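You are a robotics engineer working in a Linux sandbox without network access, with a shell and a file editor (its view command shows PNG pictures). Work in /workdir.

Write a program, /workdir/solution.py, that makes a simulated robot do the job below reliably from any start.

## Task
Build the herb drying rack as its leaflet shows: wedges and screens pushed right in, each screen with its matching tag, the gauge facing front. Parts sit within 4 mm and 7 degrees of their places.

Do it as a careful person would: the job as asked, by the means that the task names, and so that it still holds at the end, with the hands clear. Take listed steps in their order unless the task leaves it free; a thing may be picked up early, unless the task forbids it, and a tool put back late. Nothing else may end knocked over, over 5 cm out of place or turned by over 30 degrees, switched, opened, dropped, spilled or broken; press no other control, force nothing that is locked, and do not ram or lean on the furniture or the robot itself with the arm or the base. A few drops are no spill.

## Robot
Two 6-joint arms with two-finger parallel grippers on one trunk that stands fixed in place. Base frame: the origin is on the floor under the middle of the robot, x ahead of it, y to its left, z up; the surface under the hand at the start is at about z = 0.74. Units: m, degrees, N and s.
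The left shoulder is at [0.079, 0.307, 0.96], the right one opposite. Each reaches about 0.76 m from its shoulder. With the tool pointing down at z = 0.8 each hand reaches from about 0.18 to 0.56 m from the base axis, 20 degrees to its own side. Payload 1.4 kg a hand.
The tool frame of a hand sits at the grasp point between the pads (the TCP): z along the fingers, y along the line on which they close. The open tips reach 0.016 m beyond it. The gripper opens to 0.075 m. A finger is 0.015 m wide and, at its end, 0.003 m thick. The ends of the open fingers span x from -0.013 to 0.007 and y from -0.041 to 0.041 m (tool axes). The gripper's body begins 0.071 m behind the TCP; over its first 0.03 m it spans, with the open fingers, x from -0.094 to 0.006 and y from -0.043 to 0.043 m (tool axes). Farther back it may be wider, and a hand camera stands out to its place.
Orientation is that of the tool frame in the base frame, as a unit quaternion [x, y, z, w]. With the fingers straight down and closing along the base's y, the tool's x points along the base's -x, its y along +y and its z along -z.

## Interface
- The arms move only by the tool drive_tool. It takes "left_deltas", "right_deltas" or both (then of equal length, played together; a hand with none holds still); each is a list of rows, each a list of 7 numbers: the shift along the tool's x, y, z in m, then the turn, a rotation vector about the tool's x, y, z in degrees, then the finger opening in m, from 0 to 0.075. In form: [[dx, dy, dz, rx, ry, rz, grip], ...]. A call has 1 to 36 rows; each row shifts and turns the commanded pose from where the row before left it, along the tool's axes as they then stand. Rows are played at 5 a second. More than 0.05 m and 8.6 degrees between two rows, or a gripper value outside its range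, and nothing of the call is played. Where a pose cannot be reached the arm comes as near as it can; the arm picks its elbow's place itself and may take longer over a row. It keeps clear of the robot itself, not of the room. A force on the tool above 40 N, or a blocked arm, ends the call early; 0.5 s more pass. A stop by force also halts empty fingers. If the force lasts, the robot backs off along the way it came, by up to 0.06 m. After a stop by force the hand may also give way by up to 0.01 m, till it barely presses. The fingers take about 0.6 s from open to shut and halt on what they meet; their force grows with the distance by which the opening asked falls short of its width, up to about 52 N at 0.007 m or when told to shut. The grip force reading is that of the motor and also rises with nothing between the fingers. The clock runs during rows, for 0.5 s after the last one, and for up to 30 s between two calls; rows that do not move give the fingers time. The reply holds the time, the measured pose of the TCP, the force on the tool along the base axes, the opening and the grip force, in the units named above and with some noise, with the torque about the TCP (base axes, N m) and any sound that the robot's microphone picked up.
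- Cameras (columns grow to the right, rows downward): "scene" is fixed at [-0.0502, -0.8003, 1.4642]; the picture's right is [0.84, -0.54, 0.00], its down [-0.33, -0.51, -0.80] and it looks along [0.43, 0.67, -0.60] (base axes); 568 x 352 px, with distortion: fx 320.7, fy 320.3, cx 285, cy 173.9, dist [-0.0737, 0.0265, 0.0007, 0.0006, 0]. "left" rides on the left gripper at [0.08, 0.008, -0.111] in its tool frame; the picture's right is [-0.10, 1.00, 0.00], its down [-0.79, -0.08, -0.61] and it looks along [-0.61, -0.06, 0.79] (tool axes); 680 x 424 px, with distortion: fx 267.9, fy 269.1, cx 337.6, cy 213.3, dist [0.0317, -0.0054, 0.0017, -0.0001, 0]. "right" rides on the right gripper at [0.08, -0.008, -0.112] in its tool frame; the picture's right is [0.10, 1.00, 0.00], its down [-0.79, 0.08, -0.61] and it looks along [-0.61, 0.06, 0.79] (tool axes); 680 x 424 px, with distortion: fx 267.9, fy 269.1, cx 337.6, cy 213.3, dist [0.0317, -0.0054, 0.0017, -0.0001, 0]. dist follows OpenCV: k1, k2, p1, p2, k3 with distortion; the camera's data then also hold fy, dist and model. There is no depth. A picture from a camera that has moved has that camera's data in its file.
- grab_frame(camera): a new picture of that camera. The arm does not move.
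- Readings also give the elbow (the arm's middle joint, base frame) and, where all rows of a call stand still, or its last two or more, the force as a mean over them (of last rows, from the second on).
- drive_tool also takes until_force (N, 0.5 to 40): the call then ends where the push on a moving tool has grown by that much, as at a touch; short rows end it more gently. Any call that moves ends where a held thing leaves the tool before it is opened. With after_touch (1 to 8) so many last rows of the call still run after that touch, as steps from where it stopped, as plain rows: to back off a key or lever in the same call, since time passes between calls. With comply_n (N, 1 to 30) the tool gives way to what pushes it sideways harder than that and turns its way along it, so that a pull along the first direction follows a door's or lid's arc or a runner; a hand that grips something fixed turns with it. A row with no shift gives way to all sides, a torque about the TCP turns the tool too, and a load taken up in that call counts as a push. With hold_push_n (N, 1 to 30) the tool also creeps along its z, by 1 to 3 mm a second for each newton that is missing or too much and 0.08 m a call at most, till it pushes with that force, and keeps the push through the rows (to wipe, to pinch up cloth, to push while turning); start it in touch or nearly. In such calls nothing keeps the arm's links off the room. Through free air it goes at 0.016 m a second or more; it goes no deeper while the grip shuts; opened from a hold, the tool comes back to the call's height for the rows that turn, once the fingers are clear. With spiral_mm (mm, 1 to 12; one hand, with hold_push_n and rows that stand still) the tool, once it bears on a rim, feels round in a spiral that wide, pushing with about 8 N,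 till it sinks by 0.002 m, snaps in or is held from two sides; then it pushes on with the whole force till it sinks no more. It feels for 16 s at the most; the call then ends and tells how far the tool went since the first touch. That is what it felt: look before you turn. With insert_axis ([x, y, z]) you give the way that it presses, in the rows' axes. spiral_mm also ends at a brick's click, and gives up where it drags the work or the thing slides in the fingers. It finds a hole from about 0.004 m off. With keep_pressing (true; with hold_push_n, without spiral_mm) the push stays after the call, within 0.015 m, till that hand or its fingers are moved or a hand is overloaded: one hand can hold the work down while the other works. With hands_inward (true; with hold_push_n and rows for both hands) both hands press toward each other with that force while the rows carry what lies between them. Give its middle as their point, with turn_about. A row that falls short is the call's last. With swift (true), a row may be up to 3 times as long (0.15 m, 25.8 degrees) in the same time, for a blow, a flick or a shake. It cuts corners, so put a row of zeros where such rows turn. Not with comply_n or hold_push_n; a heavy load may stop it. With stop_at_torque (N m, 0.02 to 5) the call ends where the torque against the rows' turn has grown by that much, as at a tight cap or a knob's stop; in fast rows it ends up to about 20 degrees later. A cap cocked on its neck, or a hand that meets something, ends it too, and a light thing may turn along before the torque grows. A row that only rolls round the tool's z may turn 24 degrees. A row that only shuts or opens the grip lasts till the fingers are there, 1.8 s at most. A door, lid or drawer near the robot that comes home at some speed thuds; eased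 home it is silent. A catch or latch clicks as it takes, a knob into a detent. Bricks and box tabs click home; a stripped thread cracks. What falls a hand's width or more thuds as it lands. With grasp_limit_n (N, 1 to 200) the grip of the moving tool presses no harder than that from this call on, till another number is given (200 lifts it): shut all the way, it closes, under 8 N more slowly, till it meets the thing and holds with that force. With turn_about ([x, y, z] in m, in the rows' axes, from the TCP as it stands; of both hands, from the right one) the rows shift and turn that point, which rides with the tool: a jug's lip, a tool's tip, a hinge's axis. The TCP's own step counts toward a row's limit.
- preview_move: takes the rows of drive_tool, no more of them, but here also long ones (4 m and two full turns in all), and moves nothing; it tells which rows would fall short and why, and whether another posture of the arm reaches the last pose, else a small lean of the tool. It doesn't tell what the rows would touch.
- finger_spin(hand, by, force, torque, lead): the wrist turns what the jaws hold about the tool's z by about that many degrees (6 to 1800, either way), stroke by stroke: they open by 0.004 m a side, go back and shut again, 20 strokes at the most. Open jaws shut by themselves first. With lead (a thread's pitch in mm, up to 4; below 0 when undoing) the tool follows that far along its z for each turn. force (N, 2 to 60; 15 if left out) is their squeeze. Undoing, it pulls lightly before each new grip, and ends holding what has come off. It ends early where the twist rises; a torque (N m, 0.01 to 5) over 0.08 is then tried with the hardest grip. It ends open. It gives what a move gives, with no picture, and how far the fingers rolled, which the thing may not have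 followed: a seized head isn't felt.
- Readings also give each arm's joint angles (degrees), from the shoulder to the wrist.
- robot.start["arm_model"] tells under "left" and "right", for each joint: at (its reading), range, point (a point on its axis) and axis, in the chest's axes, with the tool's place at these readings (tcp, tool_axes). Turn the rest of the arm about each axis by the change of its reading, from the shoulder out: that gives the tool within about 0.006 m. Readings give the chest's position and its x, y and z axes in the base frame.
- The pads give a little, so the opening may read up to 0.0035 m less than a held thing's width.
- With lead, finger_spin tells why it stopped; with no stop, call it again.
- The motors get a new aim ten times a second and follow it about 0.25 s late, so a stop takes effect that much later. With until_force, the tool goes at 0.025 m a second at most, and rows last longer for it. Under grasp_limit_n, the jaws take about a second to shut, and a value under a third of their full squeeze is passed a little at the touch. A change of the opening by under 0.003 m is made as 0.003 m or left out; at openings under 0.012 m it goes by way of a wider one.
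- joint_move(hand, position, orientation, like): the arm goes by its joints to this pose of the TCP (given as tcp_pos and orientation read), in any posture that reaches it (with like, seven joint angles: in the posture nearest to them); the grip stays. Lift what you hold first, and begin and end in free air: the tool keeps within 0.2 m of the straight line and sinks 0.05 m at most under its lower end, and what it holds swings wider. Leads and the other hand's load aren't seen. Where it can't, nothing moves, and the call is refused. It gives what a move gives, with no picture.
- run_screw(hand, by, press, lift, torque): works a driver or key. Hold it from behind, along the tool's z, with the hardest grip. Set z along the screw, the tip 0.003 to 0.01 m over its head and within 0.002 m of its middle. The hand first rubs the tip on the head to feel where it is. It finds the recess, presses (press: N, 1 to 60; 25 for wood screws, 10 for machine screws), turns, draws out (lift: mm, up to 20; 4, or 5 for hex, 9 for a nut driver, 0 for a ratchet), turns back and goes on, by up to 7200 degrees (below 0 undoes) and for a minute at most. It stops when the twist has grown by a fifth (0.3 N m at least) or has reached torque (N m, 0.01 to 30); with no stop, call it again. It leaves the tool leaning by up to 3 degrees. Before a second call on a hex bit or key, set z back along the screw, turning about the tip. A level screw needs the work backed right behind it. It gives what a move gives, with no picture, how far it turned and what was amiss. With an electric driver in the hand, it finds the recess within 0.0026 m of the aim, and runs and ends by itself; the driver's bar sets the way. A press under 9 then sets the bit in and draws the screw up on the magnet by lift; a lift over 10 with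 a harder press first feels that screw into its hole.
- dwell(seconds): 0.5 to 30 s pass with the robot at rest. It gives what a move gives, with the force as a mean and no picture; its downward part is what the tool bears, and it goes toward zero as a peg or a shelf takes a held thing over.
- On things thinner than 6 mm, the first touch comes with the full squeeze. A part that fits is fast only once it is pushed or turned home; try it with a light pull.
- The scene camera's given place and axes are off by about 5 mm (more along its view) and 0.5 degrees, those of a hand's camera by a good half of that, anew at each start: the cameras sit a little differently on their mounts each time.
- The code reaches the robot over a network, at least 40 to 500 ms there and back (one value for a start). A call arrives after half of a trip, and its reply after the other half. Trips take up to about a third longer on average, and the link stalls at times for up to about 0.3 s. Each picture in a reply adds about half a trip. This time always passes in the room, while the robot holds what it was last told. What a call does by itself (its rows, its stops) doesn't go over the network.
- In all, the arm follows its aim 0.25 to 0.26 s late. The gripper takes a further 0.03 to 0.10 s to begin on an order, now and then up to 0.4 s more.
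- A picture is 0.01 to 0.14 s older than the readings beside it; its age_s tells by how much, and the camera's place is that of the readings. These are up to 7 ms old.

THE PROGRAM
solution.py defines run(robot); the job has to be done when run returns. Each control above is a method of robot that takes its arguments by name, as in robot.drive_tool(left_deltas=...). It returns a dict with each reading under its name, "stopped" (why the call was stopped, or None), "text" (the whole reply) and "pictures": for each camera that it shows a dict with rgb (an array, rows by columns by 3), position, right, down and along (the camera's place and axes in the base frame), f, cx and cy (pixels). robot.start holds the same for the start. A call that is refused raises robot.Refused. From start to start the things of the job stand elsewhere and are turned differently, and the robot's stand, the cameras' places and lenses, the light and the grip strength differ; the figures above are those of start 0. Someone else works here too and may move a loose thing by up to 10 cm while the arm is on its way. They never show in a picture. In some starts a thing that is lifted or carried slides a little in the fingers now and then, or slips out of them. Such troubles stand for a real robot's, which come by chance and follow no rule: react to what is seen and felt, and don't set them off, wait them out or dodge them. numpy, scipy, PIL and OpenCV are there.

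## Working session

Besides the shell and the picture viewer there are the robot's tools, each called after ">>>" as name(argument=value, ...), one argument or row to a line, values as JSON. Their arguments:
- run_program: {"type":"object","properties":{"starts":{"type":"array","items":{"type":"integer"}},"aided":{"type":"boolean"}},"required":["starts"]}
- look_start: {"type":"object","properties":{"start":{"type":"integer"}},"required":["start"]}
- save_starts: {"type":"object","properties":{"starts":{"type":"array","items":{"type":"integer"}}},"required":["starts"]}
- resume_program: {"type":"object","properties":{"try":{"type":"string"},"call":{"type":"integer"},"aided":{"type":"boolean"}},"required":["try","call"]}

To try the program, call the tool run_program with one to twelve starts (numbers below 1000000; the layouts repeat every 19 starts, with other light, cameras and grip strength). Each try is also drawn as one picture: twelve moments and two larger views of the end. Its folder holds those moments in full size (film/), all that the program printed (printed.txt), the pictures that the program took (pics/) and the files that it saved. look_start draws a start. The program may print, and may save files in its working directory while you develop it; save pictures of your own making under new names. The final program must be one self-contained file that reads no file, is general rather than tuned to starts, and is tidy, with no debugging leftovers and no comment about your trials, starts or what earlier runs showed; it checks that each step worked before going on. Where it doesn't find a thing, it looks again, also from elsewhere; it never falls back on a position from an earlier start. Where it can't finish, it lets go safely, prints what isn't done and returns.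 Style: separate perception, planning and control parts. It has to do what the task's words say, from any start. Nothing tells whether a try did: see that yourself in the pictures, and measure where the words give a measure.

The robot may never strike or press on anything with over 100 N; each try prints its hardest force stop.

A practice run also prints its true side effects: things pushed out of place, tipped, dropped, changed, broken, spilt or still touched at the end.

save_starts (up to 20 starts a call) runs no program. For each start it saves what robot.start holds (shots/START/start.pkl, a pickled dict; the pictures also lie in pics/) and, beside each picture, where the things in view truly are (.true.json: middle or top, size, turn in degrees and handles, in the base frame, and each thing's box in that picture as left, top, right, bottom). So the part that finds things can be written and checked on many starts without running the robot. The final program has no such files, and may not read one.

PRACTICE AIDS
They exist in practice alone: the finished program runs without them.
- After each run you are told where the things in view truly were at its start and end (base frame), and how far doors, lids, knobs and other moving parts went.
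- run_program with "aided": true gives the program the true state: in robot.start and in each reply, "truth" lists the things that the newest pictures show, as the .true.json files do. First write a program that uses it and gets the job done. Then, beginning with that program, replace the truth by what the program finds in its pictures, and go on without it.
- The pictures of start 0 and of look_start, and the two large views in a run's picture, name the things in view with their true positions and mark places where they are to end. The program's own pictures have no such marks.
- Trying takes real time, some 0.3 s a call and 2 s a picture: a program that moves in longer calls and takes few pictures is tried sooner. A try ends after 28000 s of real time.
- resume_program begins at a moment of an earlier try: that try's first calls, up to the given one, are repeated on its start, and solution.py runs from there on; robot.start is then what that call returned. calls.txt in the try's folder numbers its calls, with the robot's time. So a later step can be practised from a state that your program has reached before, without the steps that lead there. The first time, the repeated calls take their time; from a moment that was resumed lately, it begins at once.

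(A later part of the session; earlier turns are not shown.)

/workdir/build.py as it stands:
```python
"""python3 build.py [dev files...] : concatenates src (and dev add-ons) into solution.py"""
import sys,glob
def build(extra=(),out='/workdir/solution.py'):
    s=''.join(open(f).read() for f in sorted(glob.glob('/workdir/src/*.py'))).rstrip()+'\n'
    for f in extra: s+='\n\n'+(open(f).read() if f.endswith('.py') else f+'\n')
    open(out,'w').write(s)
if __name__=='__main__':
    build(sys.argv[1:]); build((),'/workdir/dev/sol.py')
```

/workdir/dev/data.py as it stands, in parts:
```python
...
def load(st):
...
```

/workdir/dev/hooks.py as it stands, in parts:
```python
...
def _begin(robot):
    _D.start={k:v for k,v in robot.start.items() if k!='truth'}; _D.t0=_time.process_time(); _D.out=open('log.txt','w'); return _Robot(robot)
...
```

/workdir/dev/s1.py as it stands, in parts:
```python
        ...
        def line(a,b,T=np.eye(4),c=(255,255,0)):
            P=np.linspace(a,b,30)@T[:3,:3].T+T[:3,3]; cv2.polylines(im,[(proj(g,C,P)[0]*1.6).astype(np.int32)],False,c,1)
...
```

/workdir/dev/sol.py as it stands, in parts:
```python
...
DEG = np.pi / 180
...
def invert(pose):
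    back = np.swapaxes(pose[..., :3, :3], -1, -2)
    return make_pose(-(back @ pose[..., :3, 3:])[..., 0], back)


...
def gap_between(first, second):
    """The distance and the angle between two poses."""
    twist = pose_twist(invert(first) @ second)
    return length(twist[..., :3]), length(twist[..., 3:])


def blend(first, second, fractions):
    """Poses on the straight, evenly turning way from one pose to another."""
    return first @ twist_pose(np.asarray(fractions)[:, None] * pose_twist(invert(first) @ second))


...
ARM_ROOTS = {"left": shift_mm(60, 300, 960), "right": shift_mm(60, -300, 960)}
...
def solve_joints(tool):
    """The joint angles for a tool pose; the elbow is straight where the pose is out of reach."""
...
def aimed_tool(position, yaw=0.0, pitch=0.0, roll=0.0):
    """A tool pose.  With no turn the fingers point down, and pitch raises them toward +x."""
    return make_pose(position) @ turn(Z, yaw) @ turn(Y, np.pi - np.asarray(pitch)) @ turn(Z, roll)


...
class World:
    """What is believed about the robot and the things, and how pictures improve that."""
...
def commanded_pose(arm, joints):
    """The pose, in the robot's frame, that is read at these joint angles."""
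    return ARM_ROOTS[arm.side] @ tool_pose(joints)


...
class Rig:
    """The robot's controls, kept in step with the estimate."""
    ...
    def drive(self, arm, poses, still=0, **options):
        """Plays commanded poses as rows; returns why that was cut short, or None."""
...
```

>>> run_program(
  starts=[0],
  aided=true,
)

```text
start 0: the program ran to its end; ended at 183 s after 131 calls; force stops 0; side effects: dr board is still touched; picture: runs/009_start0/film.png
truly, at the start (base frame, m): side frame middle [0.575, 0.26, 0.872], turned -95.0 degrees; side frame middle [0.57, 0.208, 0.872], turned 85.0 degrees; top bar middle [0.474, -0.455, 0.76], turned -5.0 degrees; wedge key middle [0.4, -0.573, 0.752], turned 117.0 degrees; wedge key middle [0.257, -0.479, 0.764], turned 27.0 degrees; humidity gauge middle [0.498, -0.523, 0.788], turned -95.0 degrees; nettle screen middle [0.357, -0.32, 0.76], turned -95.0 degrees; nettle tag middle [0.366, 0.22, 0.771], turned -95.0 degrees; calendula screen middle [0.551, 0.075, 0.76], turned -95.0 degrees; calendula tag middle [0.371, 0.282, 0.771], turned -95.0 degrees; lavender screen middle [0.392, 0.089, 0.76], turned -95.0 degrees; lavender tag middle [0.435, 0.214, 0.771], turned -95.0 degrees; chamomile screen middle [0.516, -0.334, 0.76], turned -95.0 degrees; chamomile tag middle [0.441, 0.276, 0.771], turned -95.0 degrees; teal work board middle [0.452, -0.122, 0.757], turned -95.0 degrees; rack base middle [0.527, -0.129, 0.765], turned -95.0 degrees
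truly, at the end (base frame, m): side frame middle [0.575, 0.26, 0.872], turned -95.0 degrees; side frame middle [0.57, 0.208, 0.872], turned 85.0 degrees; top bar middle [0.474, -0.455, 0.76], turned -5.0 degrees; wedge key middle [0.4, -0.573, 0.752], turned 117.0 degrees; wedge key middle [0.257, -0.479, 0.764], turned 27.0 degrees; humidity gauge middle [0.498, -0.523, 0.788], turned -95.0 degrees; nettle screen middle [0.357, -0.32, 0.76], turned -95.0 degrees; nettle tag middle [0.366, 0.22, 0.771], turned -95.0 degrees; calendula screen middle [0.551, 0.075, 0.76], turned -95.0 degrees; calendula tag middle [0.371, 0.282, 0.771], turned -95.0 degrees; lavender screen middle [0.392, 0.089, 0.76], turned -95.0 degrees; lavender tag middle [0.436, 0.214, 0.771], turned -95.0 degrees; chamomile screen middle [0.516, -0.333, 0.76], turned -95.0 degrees; teal work board middle [0.452, -0.122, 0.757], turned -95.0 degrees; rack base middle [0.527, -0.129, 0.765], turned -95.0 degrees; herb drying rack leaflet middle [0.76, -0.136, 0.873], turned -98.0 degrees
angles: [-19.4, 5.9, 0.0, 96.2, 77.9, 90.7, -19.3]
left_elbow: [0.1042, 0.3161, 1.2232]
right_tcp_pos: [0.3312, -0.1304, 0.7675]
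right_orientation: [-0.006, 0.986, -0.003, 0.168]
right_force: [-5.8, -2.8, 14.3]
right_mean force: [-5.6, -2.07, 14.92]
right_moment: [-0.02, 0.08, 0.0]
right_grip_width: 0.0
right_finger_force: 40.2
right_joint angles: [33.6, 23.5, 0.0, 129.9, 10.4, 100.7, 31.3]
right_elbow: [0.164, -0.231, 1.2021]
right joints allow a turn about the tool's z of: [90.0, -160.0]
chest position: [-0.0002, 0.0, 0.96]
chest axes: [[1.0, 0.0, 0.0003], [0.0, 1.0, 0.0], [-0.0003, 0.0, 1.0]] [ 2.   -0.9  -0.4   0.13  0.58 -0.6 ]
None time: 181.8
left_tcp_pos: [0.2973, 0.4011, 0.9899]
left_orientation: [-0.001, 1.0, 0.006, -0.003]
left_force: [0.6, -1.1, -0.2]
left_mean force: [-0.01, 0.0, -0.01]
left_moment: [0.0, -0.01, 0.0]
left_grip_width: 0.075
left_finger_force: 0.0
left_joint angles: [-19.4, 5.9, 0.0, 96.2, 77.9, 90.7, -19.3]
left_elbow: [0.1042, 0.3161, 1.2232]
right_tcp_pos: [0.3305, -0.1287, 0.7669]
right_orientation: [0.005, 0.982, 0.002, 0.19]
right_force: [-2.9, -3.4, 11.7]
right_mean force: [-3.21, -1.22, 10.74]
right_moment: [0.02, -0.02, 0.09]
right_grip_width: 0.0
right_finger_force: 40.1
right_joint angles: [34.4, 22.3, 0.0, 132.6, 6.7, 102.1, 33.0]
right_elbow: [0.159, -0.2321, 1.2039]
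right joints allow a turn about the tool's z of: [80.0, -160.0]
the right tool went since the first touch: [0.0004, 0.0002, 0.0]
chest position: [-0.0002, 0.0, 0.96]
chest axes: [[1.0, 0.0, 0.0002], [0.0, 1.0, 0.0], [-0.0002, 0.0, 1.0]] [ 1.3   0.8  -1.   -0.22 -1.98  0.74]
None time: 183.2
left_tcp_pos: [0.2974, 0.401, 0.9899]
left_orientation: [-0.001, 1.0, 0.006, -0.003]
left_force: [-0.1, 0.1, 0.8]
left_mean force: [-0.04, 0.26, 0.06]
left_moment: [0.02, 0.02, -0.01]
left_grip_width: 0.075
left_finger_force: 0.0
left_joint angles: [-19.4, 5.9, 0.0, 96.2, 77.9, 90.7, -19.3]
left_elbow: [0.1042, 0.3161, 1.2232]
right_tcp_pos: [0.3306, -0.1289, 0.7669]
right_orientation: [0.006, 0.982, 0.001, 0.19]
right_force: [-2.0, -1.5, 11.0]
right_mean force: [-2.52, -2.2, 11.19]
right_moment: [0.01, 0.09, 0.06]
right_grip_width: 0.0
right_finger_force: 39.9
right_joint angles: [34.3, 22.3, 0.0, 132.5, 6.7, 102.1, 33.0]
right_elbow: [0.159, -0.2321, 1.2039]
right joints allow a turn about the tool's z of: [80.0, -160.0]
chest position: [-0.0001, 0.0, 0.96]
chest axes: [[1.0, 0.0, 0.0002], [0.0, 1.0, 0.0], [-0.0002, 0.0, 1.0]] [ 1.4   0.6  -1.   -0.08 -1.98  0.83]
```

```bash
cd /workdir && grep -v "^left_\|^chest\|elbow\|angles" runs/009_start0/printed.txt | head -150; cat runs/009_start0/log.txt; tail -25 runs/009_start0/calls.txt | cut -c1-200
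```

```text
True /workdir/runs/009_start0
arrive [-0.1   0.    1.9  -0.07 -0.29 -0.11] [-0.5, 0.4, 1.5]
 wait  [-0.1  -0.1   2.   -0.13 -0.28  0.06] [-0.4, 1.2, 1.0]
 servo [-0.1  -0.1   0.   -0.06 -0.05  0.03] [0.6, 0.1, 1.2]
 servo [-0.4  -0.4  -1.7   0.07  0.35 -0.11] [-0.9, -0.8, -0.2]
 servo [-0.2  -0.1  -0.9   0.12  0.24 -0.01] [-1.3, -0.6, -0.5]
 servo [ 0.6   0.2  -1.3   0.17 -0.12 -0.05] [0.3, -0.4, -0.2]
 servo [-0.2   0.6  -0.7   0.17 -0.12 -0.05] [-0.2, 0.1, 0.0]
 axis 0
[[-0.2  0.7  0.7  0.9  2.9  2.5  2.5  2.1  1.5  0.8]
 [ 0.6  0.4  0.4  0.3  0.8  1.6  1.6  1.7  1.2  1.3]
 [-0.7  0.4  0.4  0.5  2.1  2.3  2.3  1.9  0.9  1.4]]
 axis 1
[[ 0.8  0.5  0.5  0.1 -0.1  0.1  0.1 -0.1 -0.1  0.3]
 [ 1.3  1.6  1.6  2.5  3.3  2.8  2.8  2.5  2.5  1.7]
 [ 1.4  1.1  1.1  0.9  0.9  1.   0.9  1.1  1.1  1.1]]
 axis 2
[[ 0.3  0.1  0.1  0.1 -0.5 -0.6 -0.6 -0.1 -0.1  0. ]
 [ 1.7  1.5  1.5  1.4  0.9  1.1  1.2  0.9  0.9  0.7]
 [ 1.1  1.5  1.5  1.6  2.2  2.5  2.4  2.7  2.7  2.2]]
arrive [-2.8   0.5   0.4   0.13  0.25  0.25] [-1.7, 0.3, -0.4]
 wait  [-2.8   0.5   0.4   0.13  0.25  0.25] [-1.9, 0.3, -0.4]
 servo [ 0.8   0.4   0.    0.04  0.09 -0.24] [-1.9, 0.0, 0.2]
 servo [ 1.7   0.3   0.    0.02 -0.26 -0.17] [0.5, 0.3, 0.8]
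 servo [ 0.2   0.1  -2.1  -0.21 -0.06 -0.01] [-0.1, 0.2, -0.5]
 servo [-0.1  -0.1  -1.9  -0.24  0.19  0.05] [-0.5, 0.7, -1.8]
 servo [-0.1  -0.7  -1.1   0.27  0.32  0.04] [1.6, -0.6, -0.5]
 axis 0
[[-0.1  0.3  1.   1.   1.8  1.9  1.7  1.7  1.7  1.5]
 [-0.5 -0.4 -0.8 -0.8 -0.6 -0.9 -0.6 -0.6 -0.6 -0.9]
 [-1.3  0.   0.7  0.7  2.6  2.7  2.7  2.7  2.7  2.5]]
 axis 1
[[ 1.5  0.8  0.8  0.4  0.4  0.4  0.4  0.6  0.6  0.5]
 [-0.9  0.   0.   1.   0.9  0.9  0.9  0.3  0.3 -0.7]
 [ 2.5  2.1  2.1  2.1  2.   2.   2.   1.8  1.7  0.8]]
 axis 2
[[ 0.5  0.5  0.4  0.4  0.4  0.4  0.4  0.4  0.4  0.6]
 [-0.7 -0.7 -0.7 -0.7 -0.7 -0.7 -0.7 -0.7 -0.7 -0.6]
 [ 0.8  0.8  1.   1.   1.7  1.7  1.7  1.7  1.7  1.8]]
arrive [ 1.3  -0.1   0.3  -0.21 -0.28  0.15] [-2.3, -2.6, -0.2]
 wait  [ 0.7   0.1   0.3  -0.21 -0.17  0.15] [-0.1, -0.3, -0.3]
 servo [-0.2   0.3   0.3  -0.23 -0.15  0.04] [-0.1, -1.6, 0.6]
 servo [-0.8  -0.5  -0.6   0.    0.19  0.  ] [-0.7, 0.0, 0.4]
 servo [0.2  0.1  0.1  0.   0.08 0.  ] [-1.2, -0.5, 0.8]
 servo [0.2  0.1  0.1  0.   0.08 0.  ] [-1.5, -0.3, -0.2]
 servo [-0.3  -0.1  -0.4   0.43 -0.04 -0.19] [-0.9, -0.8, 0.1]
 axis 0
[[-0.3  1.1  1.1  0.9  1.8  1.8  1.6  1.4  1.   0.2]
 [-0.1  0.5  0.5  0.1  0.5  0.5  0.4  0.3  0.7  0.8]
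 [-0.4  0.   0.  -0.8 -0.3 -0.3 -0.4 -0.4 -0.5 -0.7]]
 axis 1
[[ 0.2  0.2  0.2 -0.4 -0.2 -0.1 -0.1  0.1  0.1  0.1]
 [ 0.8  0.8  0.8  2.1  2.6  2.5  2.5  1.6  1.6  1.6]
 [-0.7 -0.7 -0.7 -0.7 -0.5 -0.5 -0.5 -0.7 -0.7 -0.7]]
 axis 2
[[-0.1 -0.1 -0.2 -0.6 -1.  -1.  -0.7 -0.1 -0.1 -0.6]
 [ 1.1  1.1  0.7  0.3  0.2  0.4  0.7  0.8  0.8  1. ]
 [-0.7 -0.7  0.1  0.4  1.5  1.4  1.4  1.4  1.4  0.9]]
time: 135.1
right_tcp_pos: [0.3294, -0.129, 0.8209]
right_orientation: [-0.001, 0.985, -0.004, 0.174]
right_force: [0.6, 1.0, 0.0]
right_moment: [-0.02, 0.0, 0.03]
right_grip_width: 0.075
right_finger_force: 0.0
right joints allow a turn about the tool's z of: [80.0, -160.0]
time: 136.8
right_tcp_pos: [0.3297, -0.1295, 0.8207]
right_orientation: [-0.001, 0.985, -0.004, 0.174]
right_force: [0.0, 0.2, -0.3]
right_mean force: [-0.3, 0.32, 0.52]
right_moment: [-0.01, 0.01, -0.03]
right_grip_width: 0.0
right_finger_force: 39.9
right joints allow a turn about the tool's z of: [80.0, -160.0]
stopped in row 10 (right hand): the force on the tool changed by as much as was asked; the commanded pose now lies on the row's line, as far along as the tool got time: 140.9
right_tcp_pos: [0.3292, -0.1295, 0.7679]
right_orientation: [-0.001, 0.985, -0.001, 0.173]
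right_force: [-0.5, 0.4, -0.2]
right_moment: [-0.07, 0.06, 0.0]
right_grip_width: 0.0
right_finger_force: 39.8
right joints allow a turn about the tool's z of: [80.0, -160.0]
stopped in row 10 (right hand): the force on the tool changed by as much as was asked; the commanded pose now lies on the row's line, as far along as the tool got
0 None [ 0.  -0.  -0.1 -0.  -0.   0. ] [-0.7, 0.7, 0.4]
1 None [ 0.2  -0.3  -0.1   0.13  0.    0.09] [-0.1, 0.6, 1.1]
2 None [ 0.1  -0.2  -0.2   0.13  0.    0.09] [-0.9, -0.1, 1.3]
3 None [ 0.3 -0.4 -0.2 -0.  -0.   0. ] [-0.3, 0.1, 3.2]
4 None [ 0.  -0.  -0.3 -0.  -0.   0. ] [-1.8, -0.7, 3.7]
6 None [ 0.2 -0.3 -0.4 -0.  -0.   0. ] [-1.1, -0.6, 5.8]
8 None [ 0.1 -0.1 -0.5 -0.  -0.   0. ] [-2.6, -1.8, 7.5]
10 None [ 0.4  -0.5  -0.7  -0.02 -0.   -0.11] [-3.5, -2.3, 10.3]
12 None [ 0.3  -0.3  -0.8  -0.02 -0.   -0.11] [-3.5, -2.0, 12.0]
8 None [ 0.3  -0.3  -0.6  -0.04 -0.   -0.23] [-2.3, -0.3, 9.8]
4 None [ 0.3  -0.2  -0.4  -0.04 -0.   -0.23] [-1.3, -1.2, 6.4]
0 None [ 0.3  -0.3  -0.2  -0.02 -0.   -0.11] [-0.1, -0.3, 0.7]
-4 None [-0.8  -0.8   1.9   0.09  0.34 -0.13] [0.5, -0.8, -0.8]
None time: 163.5
right_tcp_pos: [0.3312, -0.1304, 0.7675]
right_orientation: [-0.006, 0.986, -0.003, 0.168]
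right_force: [-5.9, -1.6, 15.0]
right_mean force: [-5.85, -2.16, 11.95]
right_moment: [-0.02, 0.07, -0.03]
right_grip_width: 0.0
right_finger_force: 39.7
right joints allow a turn about the tool's z of: [90.0, -160.0]
None time: 164.8
right_tcp_pos: [0.3312, -0.1304, 0.7675]
right_orientation: [-0.006, 0.986, -0.003, 0.168]
right_force: [-5.8, -2.8, 14.3]
right_mean force: [-5.6, -2.07, 14.92]
right_moment: [-0.02, 0.08, 0.0]
right_grip_width: 0.0
right_finger_force: 40.2
right joints allow a turn about the tool's z of: [90.0, -160.0]
None time: 181.8
right_tcp_pos: [0.3305, -0.1287, 0.7669]
right_orientation: [0.005, 0.982, 0.002, 0.19]
right_force: [-2.9, -3.4, 11.7]
right_mean force: [-3.21, -1.22, 10.74]
right_moment: [0.02, -0.02, 0.09]
right_grip_width: 0.0
right_finger_force: 40.1
right joints allow a turn about the tool's z of: [80.0, -160.0]
the right tool went since the first touch: [0.0004, 0.0002, 0.0]
None time: 183.2
right_tcp_pos: [0.3306, -0.1289, 0.7669]
right_orientation: [0.006, 0.982, 0.001, 0.19]
right_force: [-2.0, -1.5, 11.0]
right_mean force: [-2.52, -2.2, 11.19]
right_moment: [0.01, 0.09, 0.06]
right_grip_width: 0.0
right_finger_force: 39.9
right joints allow a turn about the tool's z of: [80.0, -160.0]
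    0 c114  STOPPED stopped in row 10 (right hand): the force on the tool changed by as much as was asked; the commanded pose now lies on the row's line, as far along as the tool got
107 130.4 s drive_tool
108 131.6 s drive_tool
109 132.8 s drive_tool
110 133.9 s drive_tool
111 135.1 s drive_tool
112 136.8 s drive_tool
113 138.1 s drive_tool
114 140.9 s drive_tool
115 142.4 s drive_tool
116 144.0 s drive_tool
117 145.5 s drive_tool
118 147.1 s drive_tool
119 148.6 s drive_tool
120 150.2 s drive_tool
121 151.7 s drive_tool
122 153.3 s drive_tool
123 154.8 s drive_tool
124 156.4 s drive_tool
125 157.9 s drive_tool
126 159.6 s drive_tool
127 161.2 s drive_tool
128 163.5 s drive_tool
129 164.8 s drive_tool
130 181.8 s drive_tool
131 183.2 s drive_tool
```

```bash
cd /workdir && cat > dev/run_exp2.py <<'E'
def run(robot):
    robot=_begin(robot); world=World(robot.start); rig=Rig(robot,world); arm=world.arms[1]; rec=[]
    def go(goal,step=0.02,still=0,**o):
        n=int(max(gap_between(rig.commands[arm],goal)[0]/step,gap_between(rig.commands[arm],goal)[1]/(7*DEG)))+1
        return rig.drive(arm,list(blend(rig.commands[arm],goal,np.arange(1,n+1)/n)),still=still,**o)
    try:
        for k,goal in enumerate((aimed_tool((0.42,-0.13,0.95),20*DEG,40*DEG),aimed_tool((0.55,-0.13,1.0),30*DEG,60*DEG),aimed_tool((0.33,-0.13,0.85),0,20*DEG))):
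            go(goal); q0=solve_joints(invert(ARM_ROOTS['right'])@goal)
            for d in [*np.arange(0,1.01,0.1),*np.arange(0.9,-1.01,-0.1),*np.arange(-0.8,1.01,0.2),0.4,-0.2,-0.8,-0.2,0.4,1.0]:
                q=q0+d*DEG*np.array([0.7,0.7,0.7,1,1,1.5]); go(commanded_pose(arm,q)); rec.append((k,(q-q0)/DEG,(arm.joints-q0)/DEG))
    except Exception: _tb.print_exc(file=_sys.stdout)
    _pickle.dump(rec,open('rec.pkl','wb'))
E
python3 build.py dev/hooks.py dev/run_exp2.py
```

```text
(no output)
```

>>> run_program(
  starts=[0,21],
  aided=true,
)

```text
start 0: the program ran to its end; ended at 144 s after 144 calls; force stops 0; side effects: none; picture: runs/010_start0/film.png
truly, at the start (base frame, m): side frame middle [0.575, 0.26, 0.872], turned -95.0 degrees; side frame middle [0.57, 0.208, 0.872], turned 85.0 degrees; top bar middle [0.474, -0.455, 0.76], turned -5.0 degrees; wedge key middle [0.4, -0.573, 0.752], turned 117.0 degrees; wedge key middle [0.257, -0.479, 0.764], turned 27.0 degrees; humidity gauge middle [0.498, -0.523, 0.788], turned -95.0 degrees; nettle screen middle [0.357, -0.32, 0.76], turned -95.0 degrees; nettle tag middle [0.366, 0.22, 0.771], turned -95.0 degrees; calendula screen middle [0.551, 0.075, 0.76], turned -95.0 degrees; calendula tag middle [0.371, 0.282, 0.771], turned -95.0 degrees; lavender screen middle [0.392, 0.089, 0.76], turned -95.0 degrees; lavender tag middle [0.435, 0.214, 0.771], turned -95.0 degrees; chamomile screen middle [0.516, -0.334, 0.76], turned -95.0 degrees; chamomile tag middle [0.441, 0.276, 0.771], turned -95.0 degrees; teal work board middle [0.452, -0.122, 0.757], turned -95.0 degrees; rack base middle [0.527, -0.129, 0.765], turned -95.0 degrees
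truly, at the end (base frame, m): side frame middle [0.575, 0.26, 0.872], turned -95.0 degrees; side frame middle [0.57, 0.208, 0.872], turned 85.0 degrees; top bar middle [0.474, -0.455, 0.76], turned -5.0 degrees; wedge key middle [0.4, -0.573, 0.752], turned 117.0 degrees; wedge key middle [0.257, -0.479, 0.764], turned 27.0 degrees; humidity gauge middle [0.498, -0.523, 0.788], turned -95.0 degrees; nettle screen middle [0.357, -0.32, 0.76], turned -95.0 degrees; nettle tag middle [0.366, 0.22, 0.771], turned -95.0 degrees; calendula screen middle [0.551, 0.075, 0.76], turned -95.0 degrees; calendula tag middle [0.371, 0.282, 0.771], turned -95.0 degrees; lavender screen middle [0.392, 0.089, 0.76], turned -95.0 degrees; lavender tag middle [0.435, 0.214, 0.771], turned -95.0 degrees; chamomile screen middle [0.516, -0.334, 0.76], turned -95.0 degrees; chamomile tag middle [0.441, 0.276, 0.771], turned -95.0 degrees; teal work board middle [0.452, -0.122, 0.757], turned -95.0 degrees; rack base middle [0.527, -0.129, 0.765], turned -95.0 degrees

start 21: the program ran to its end; ended at 138 s after 144 calls; force stops 0; side effects: none; picture: runs/010_start21/film.png
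truly, at the start (base frame, m): side frame middle [0.488, 0.34, 0.872], turned -85.0 degrees; side frame middle [0.493, 0.288, 0.872], turned 95.0 degrees; top bar middle [0.516, -0.381, 0.76], turned 5.0 degrees; wedge key middle [0.296, -0.387, 0.764], turned 51.0 degrees; wedge key middle [0.402, -0.463, 0.764], turned 6.0 degrees; humidity gauge middle [0.552, -0.443, 0.788], turned -85.0 degrees; nettle screen middle [0.377, -0.269, 0.76], turned -85.0 degrees; nettle tag middle [0.289, 0.264, 0.771], turned -85.0 degrees; calendula screen middle [0.498, 0.154, 0.76], turned -85.0 degrees; calendula tag middle [0.283, 0.326, 0.771], turned -85.0 degrees; lavender screen middle [0.338, 0.139, 0.76], turned -85.0 degrees; lavender tag middle [0.359, 0.271, 0.771], turned -85.0 degrees; chamomile screen middle [0.536, -0.254, 0.76], turned -85.0 degrees; chamomile tag middle [0.353, 0.333, 0.771], turned -85.0 degrees; teal work board middle [0.435, -0.058, 0.757], turned -85.0 degrees; rack base middle [0.51, -0.05, 0.765], turned -85.0 degrees
truly, at the end (base frame, m): side frame middle [0.488, 0.34, 0.872], turned -85.0 degrees; side frame middle [0.493, 0.288, 0.872], turned 95.0 degrees; top bar middle [0.516, -0.381, 0.76], turned 5.0 degrees; wedge key middle [0.296, -0.387, 0.764], turned 51.0 degrees; wedge key middle [0.402, -0.463, 0.764], turned 6.0 degrees; humidity gauge middle [0.552, -0.443, 0.788], turned -85.0 degrees; nettle screen middle [0.377, -0.269, 0.76], turned -85.0 degrees; nettle tag middle [0.289, 0.264, 0.771], turned -85.0 degrees; calendula screen middle [0.498, 0.154, 0.76], turned -85.0 degrees; calendula tag middle [0.283, 0.326, 0.771], turned -85.0 degrees; lavender screen middle [0.338, 0.139, 0.76], turned -85.0 degrees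; lavender tag middle [0.359, 0.271, 0.771], turned -85.0 degrees; chamomile screen middle [0.536, -0.254, 0.76], turned -85.0 degrees; chamomile tag middle [0.353, 0.333, 0.771], turned -85.0 degrees; teal work board middle [0.435, -0.058, 0.757], turned -85.0 degrees; rack base middle [0.51, -0.05, 0.765], turned -85.0 degrees
```

```bash
cd /workdir && cat > dev/p1.py <<'E'
import pickle,numpy as np,cv2
W=330;H=230
im=np.full((H*4,W*6,3),255,np.uint8)
for row,(run,k) in enumerate([('010_start0',0),('010_start0',1),('010_start0',2),('010_start21',0)]):
    r=[x for x in pickle.load(open(f'runs/{run}/rec.pkl','rb')) if x[0]==k]
    c=np.array([x[1] for x in r]); m=np.array([x[2] for x in r])
    for j in range(6):
        s=np.abs(c[:,j]).max()
        P=lambda x,y:(int(j*W+W/2+x/s*W*0.45),int(row*H+H/2-y*H*0.9))
        for g in(-0.4,-0.2,0,0.2,0.4): cv2.line(im,P(-s,g),P(s,g),(200,200,200) if g else (0,0,0))
        for i in range(1,len(c)):
            col=(255,0,0) if i<=10 else (0,0,255) if i<=30 else (0,160,0) if i<=40 else (200,0,200)
            cv2.line(im,P(c[i-1,j],m[i-1,j]-c[i-1,j]),P(c[i,j],m[i,j]-c[i,j]),col,1,cv2.LINE_AA); cv2.circle(im,P(c[i,j],m[i,j]-c[i,j]),2,col,-1)
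cv2.imwrite('v/a.png',im)
E
python3 dev/p1.py
```

```text
(no output)
```

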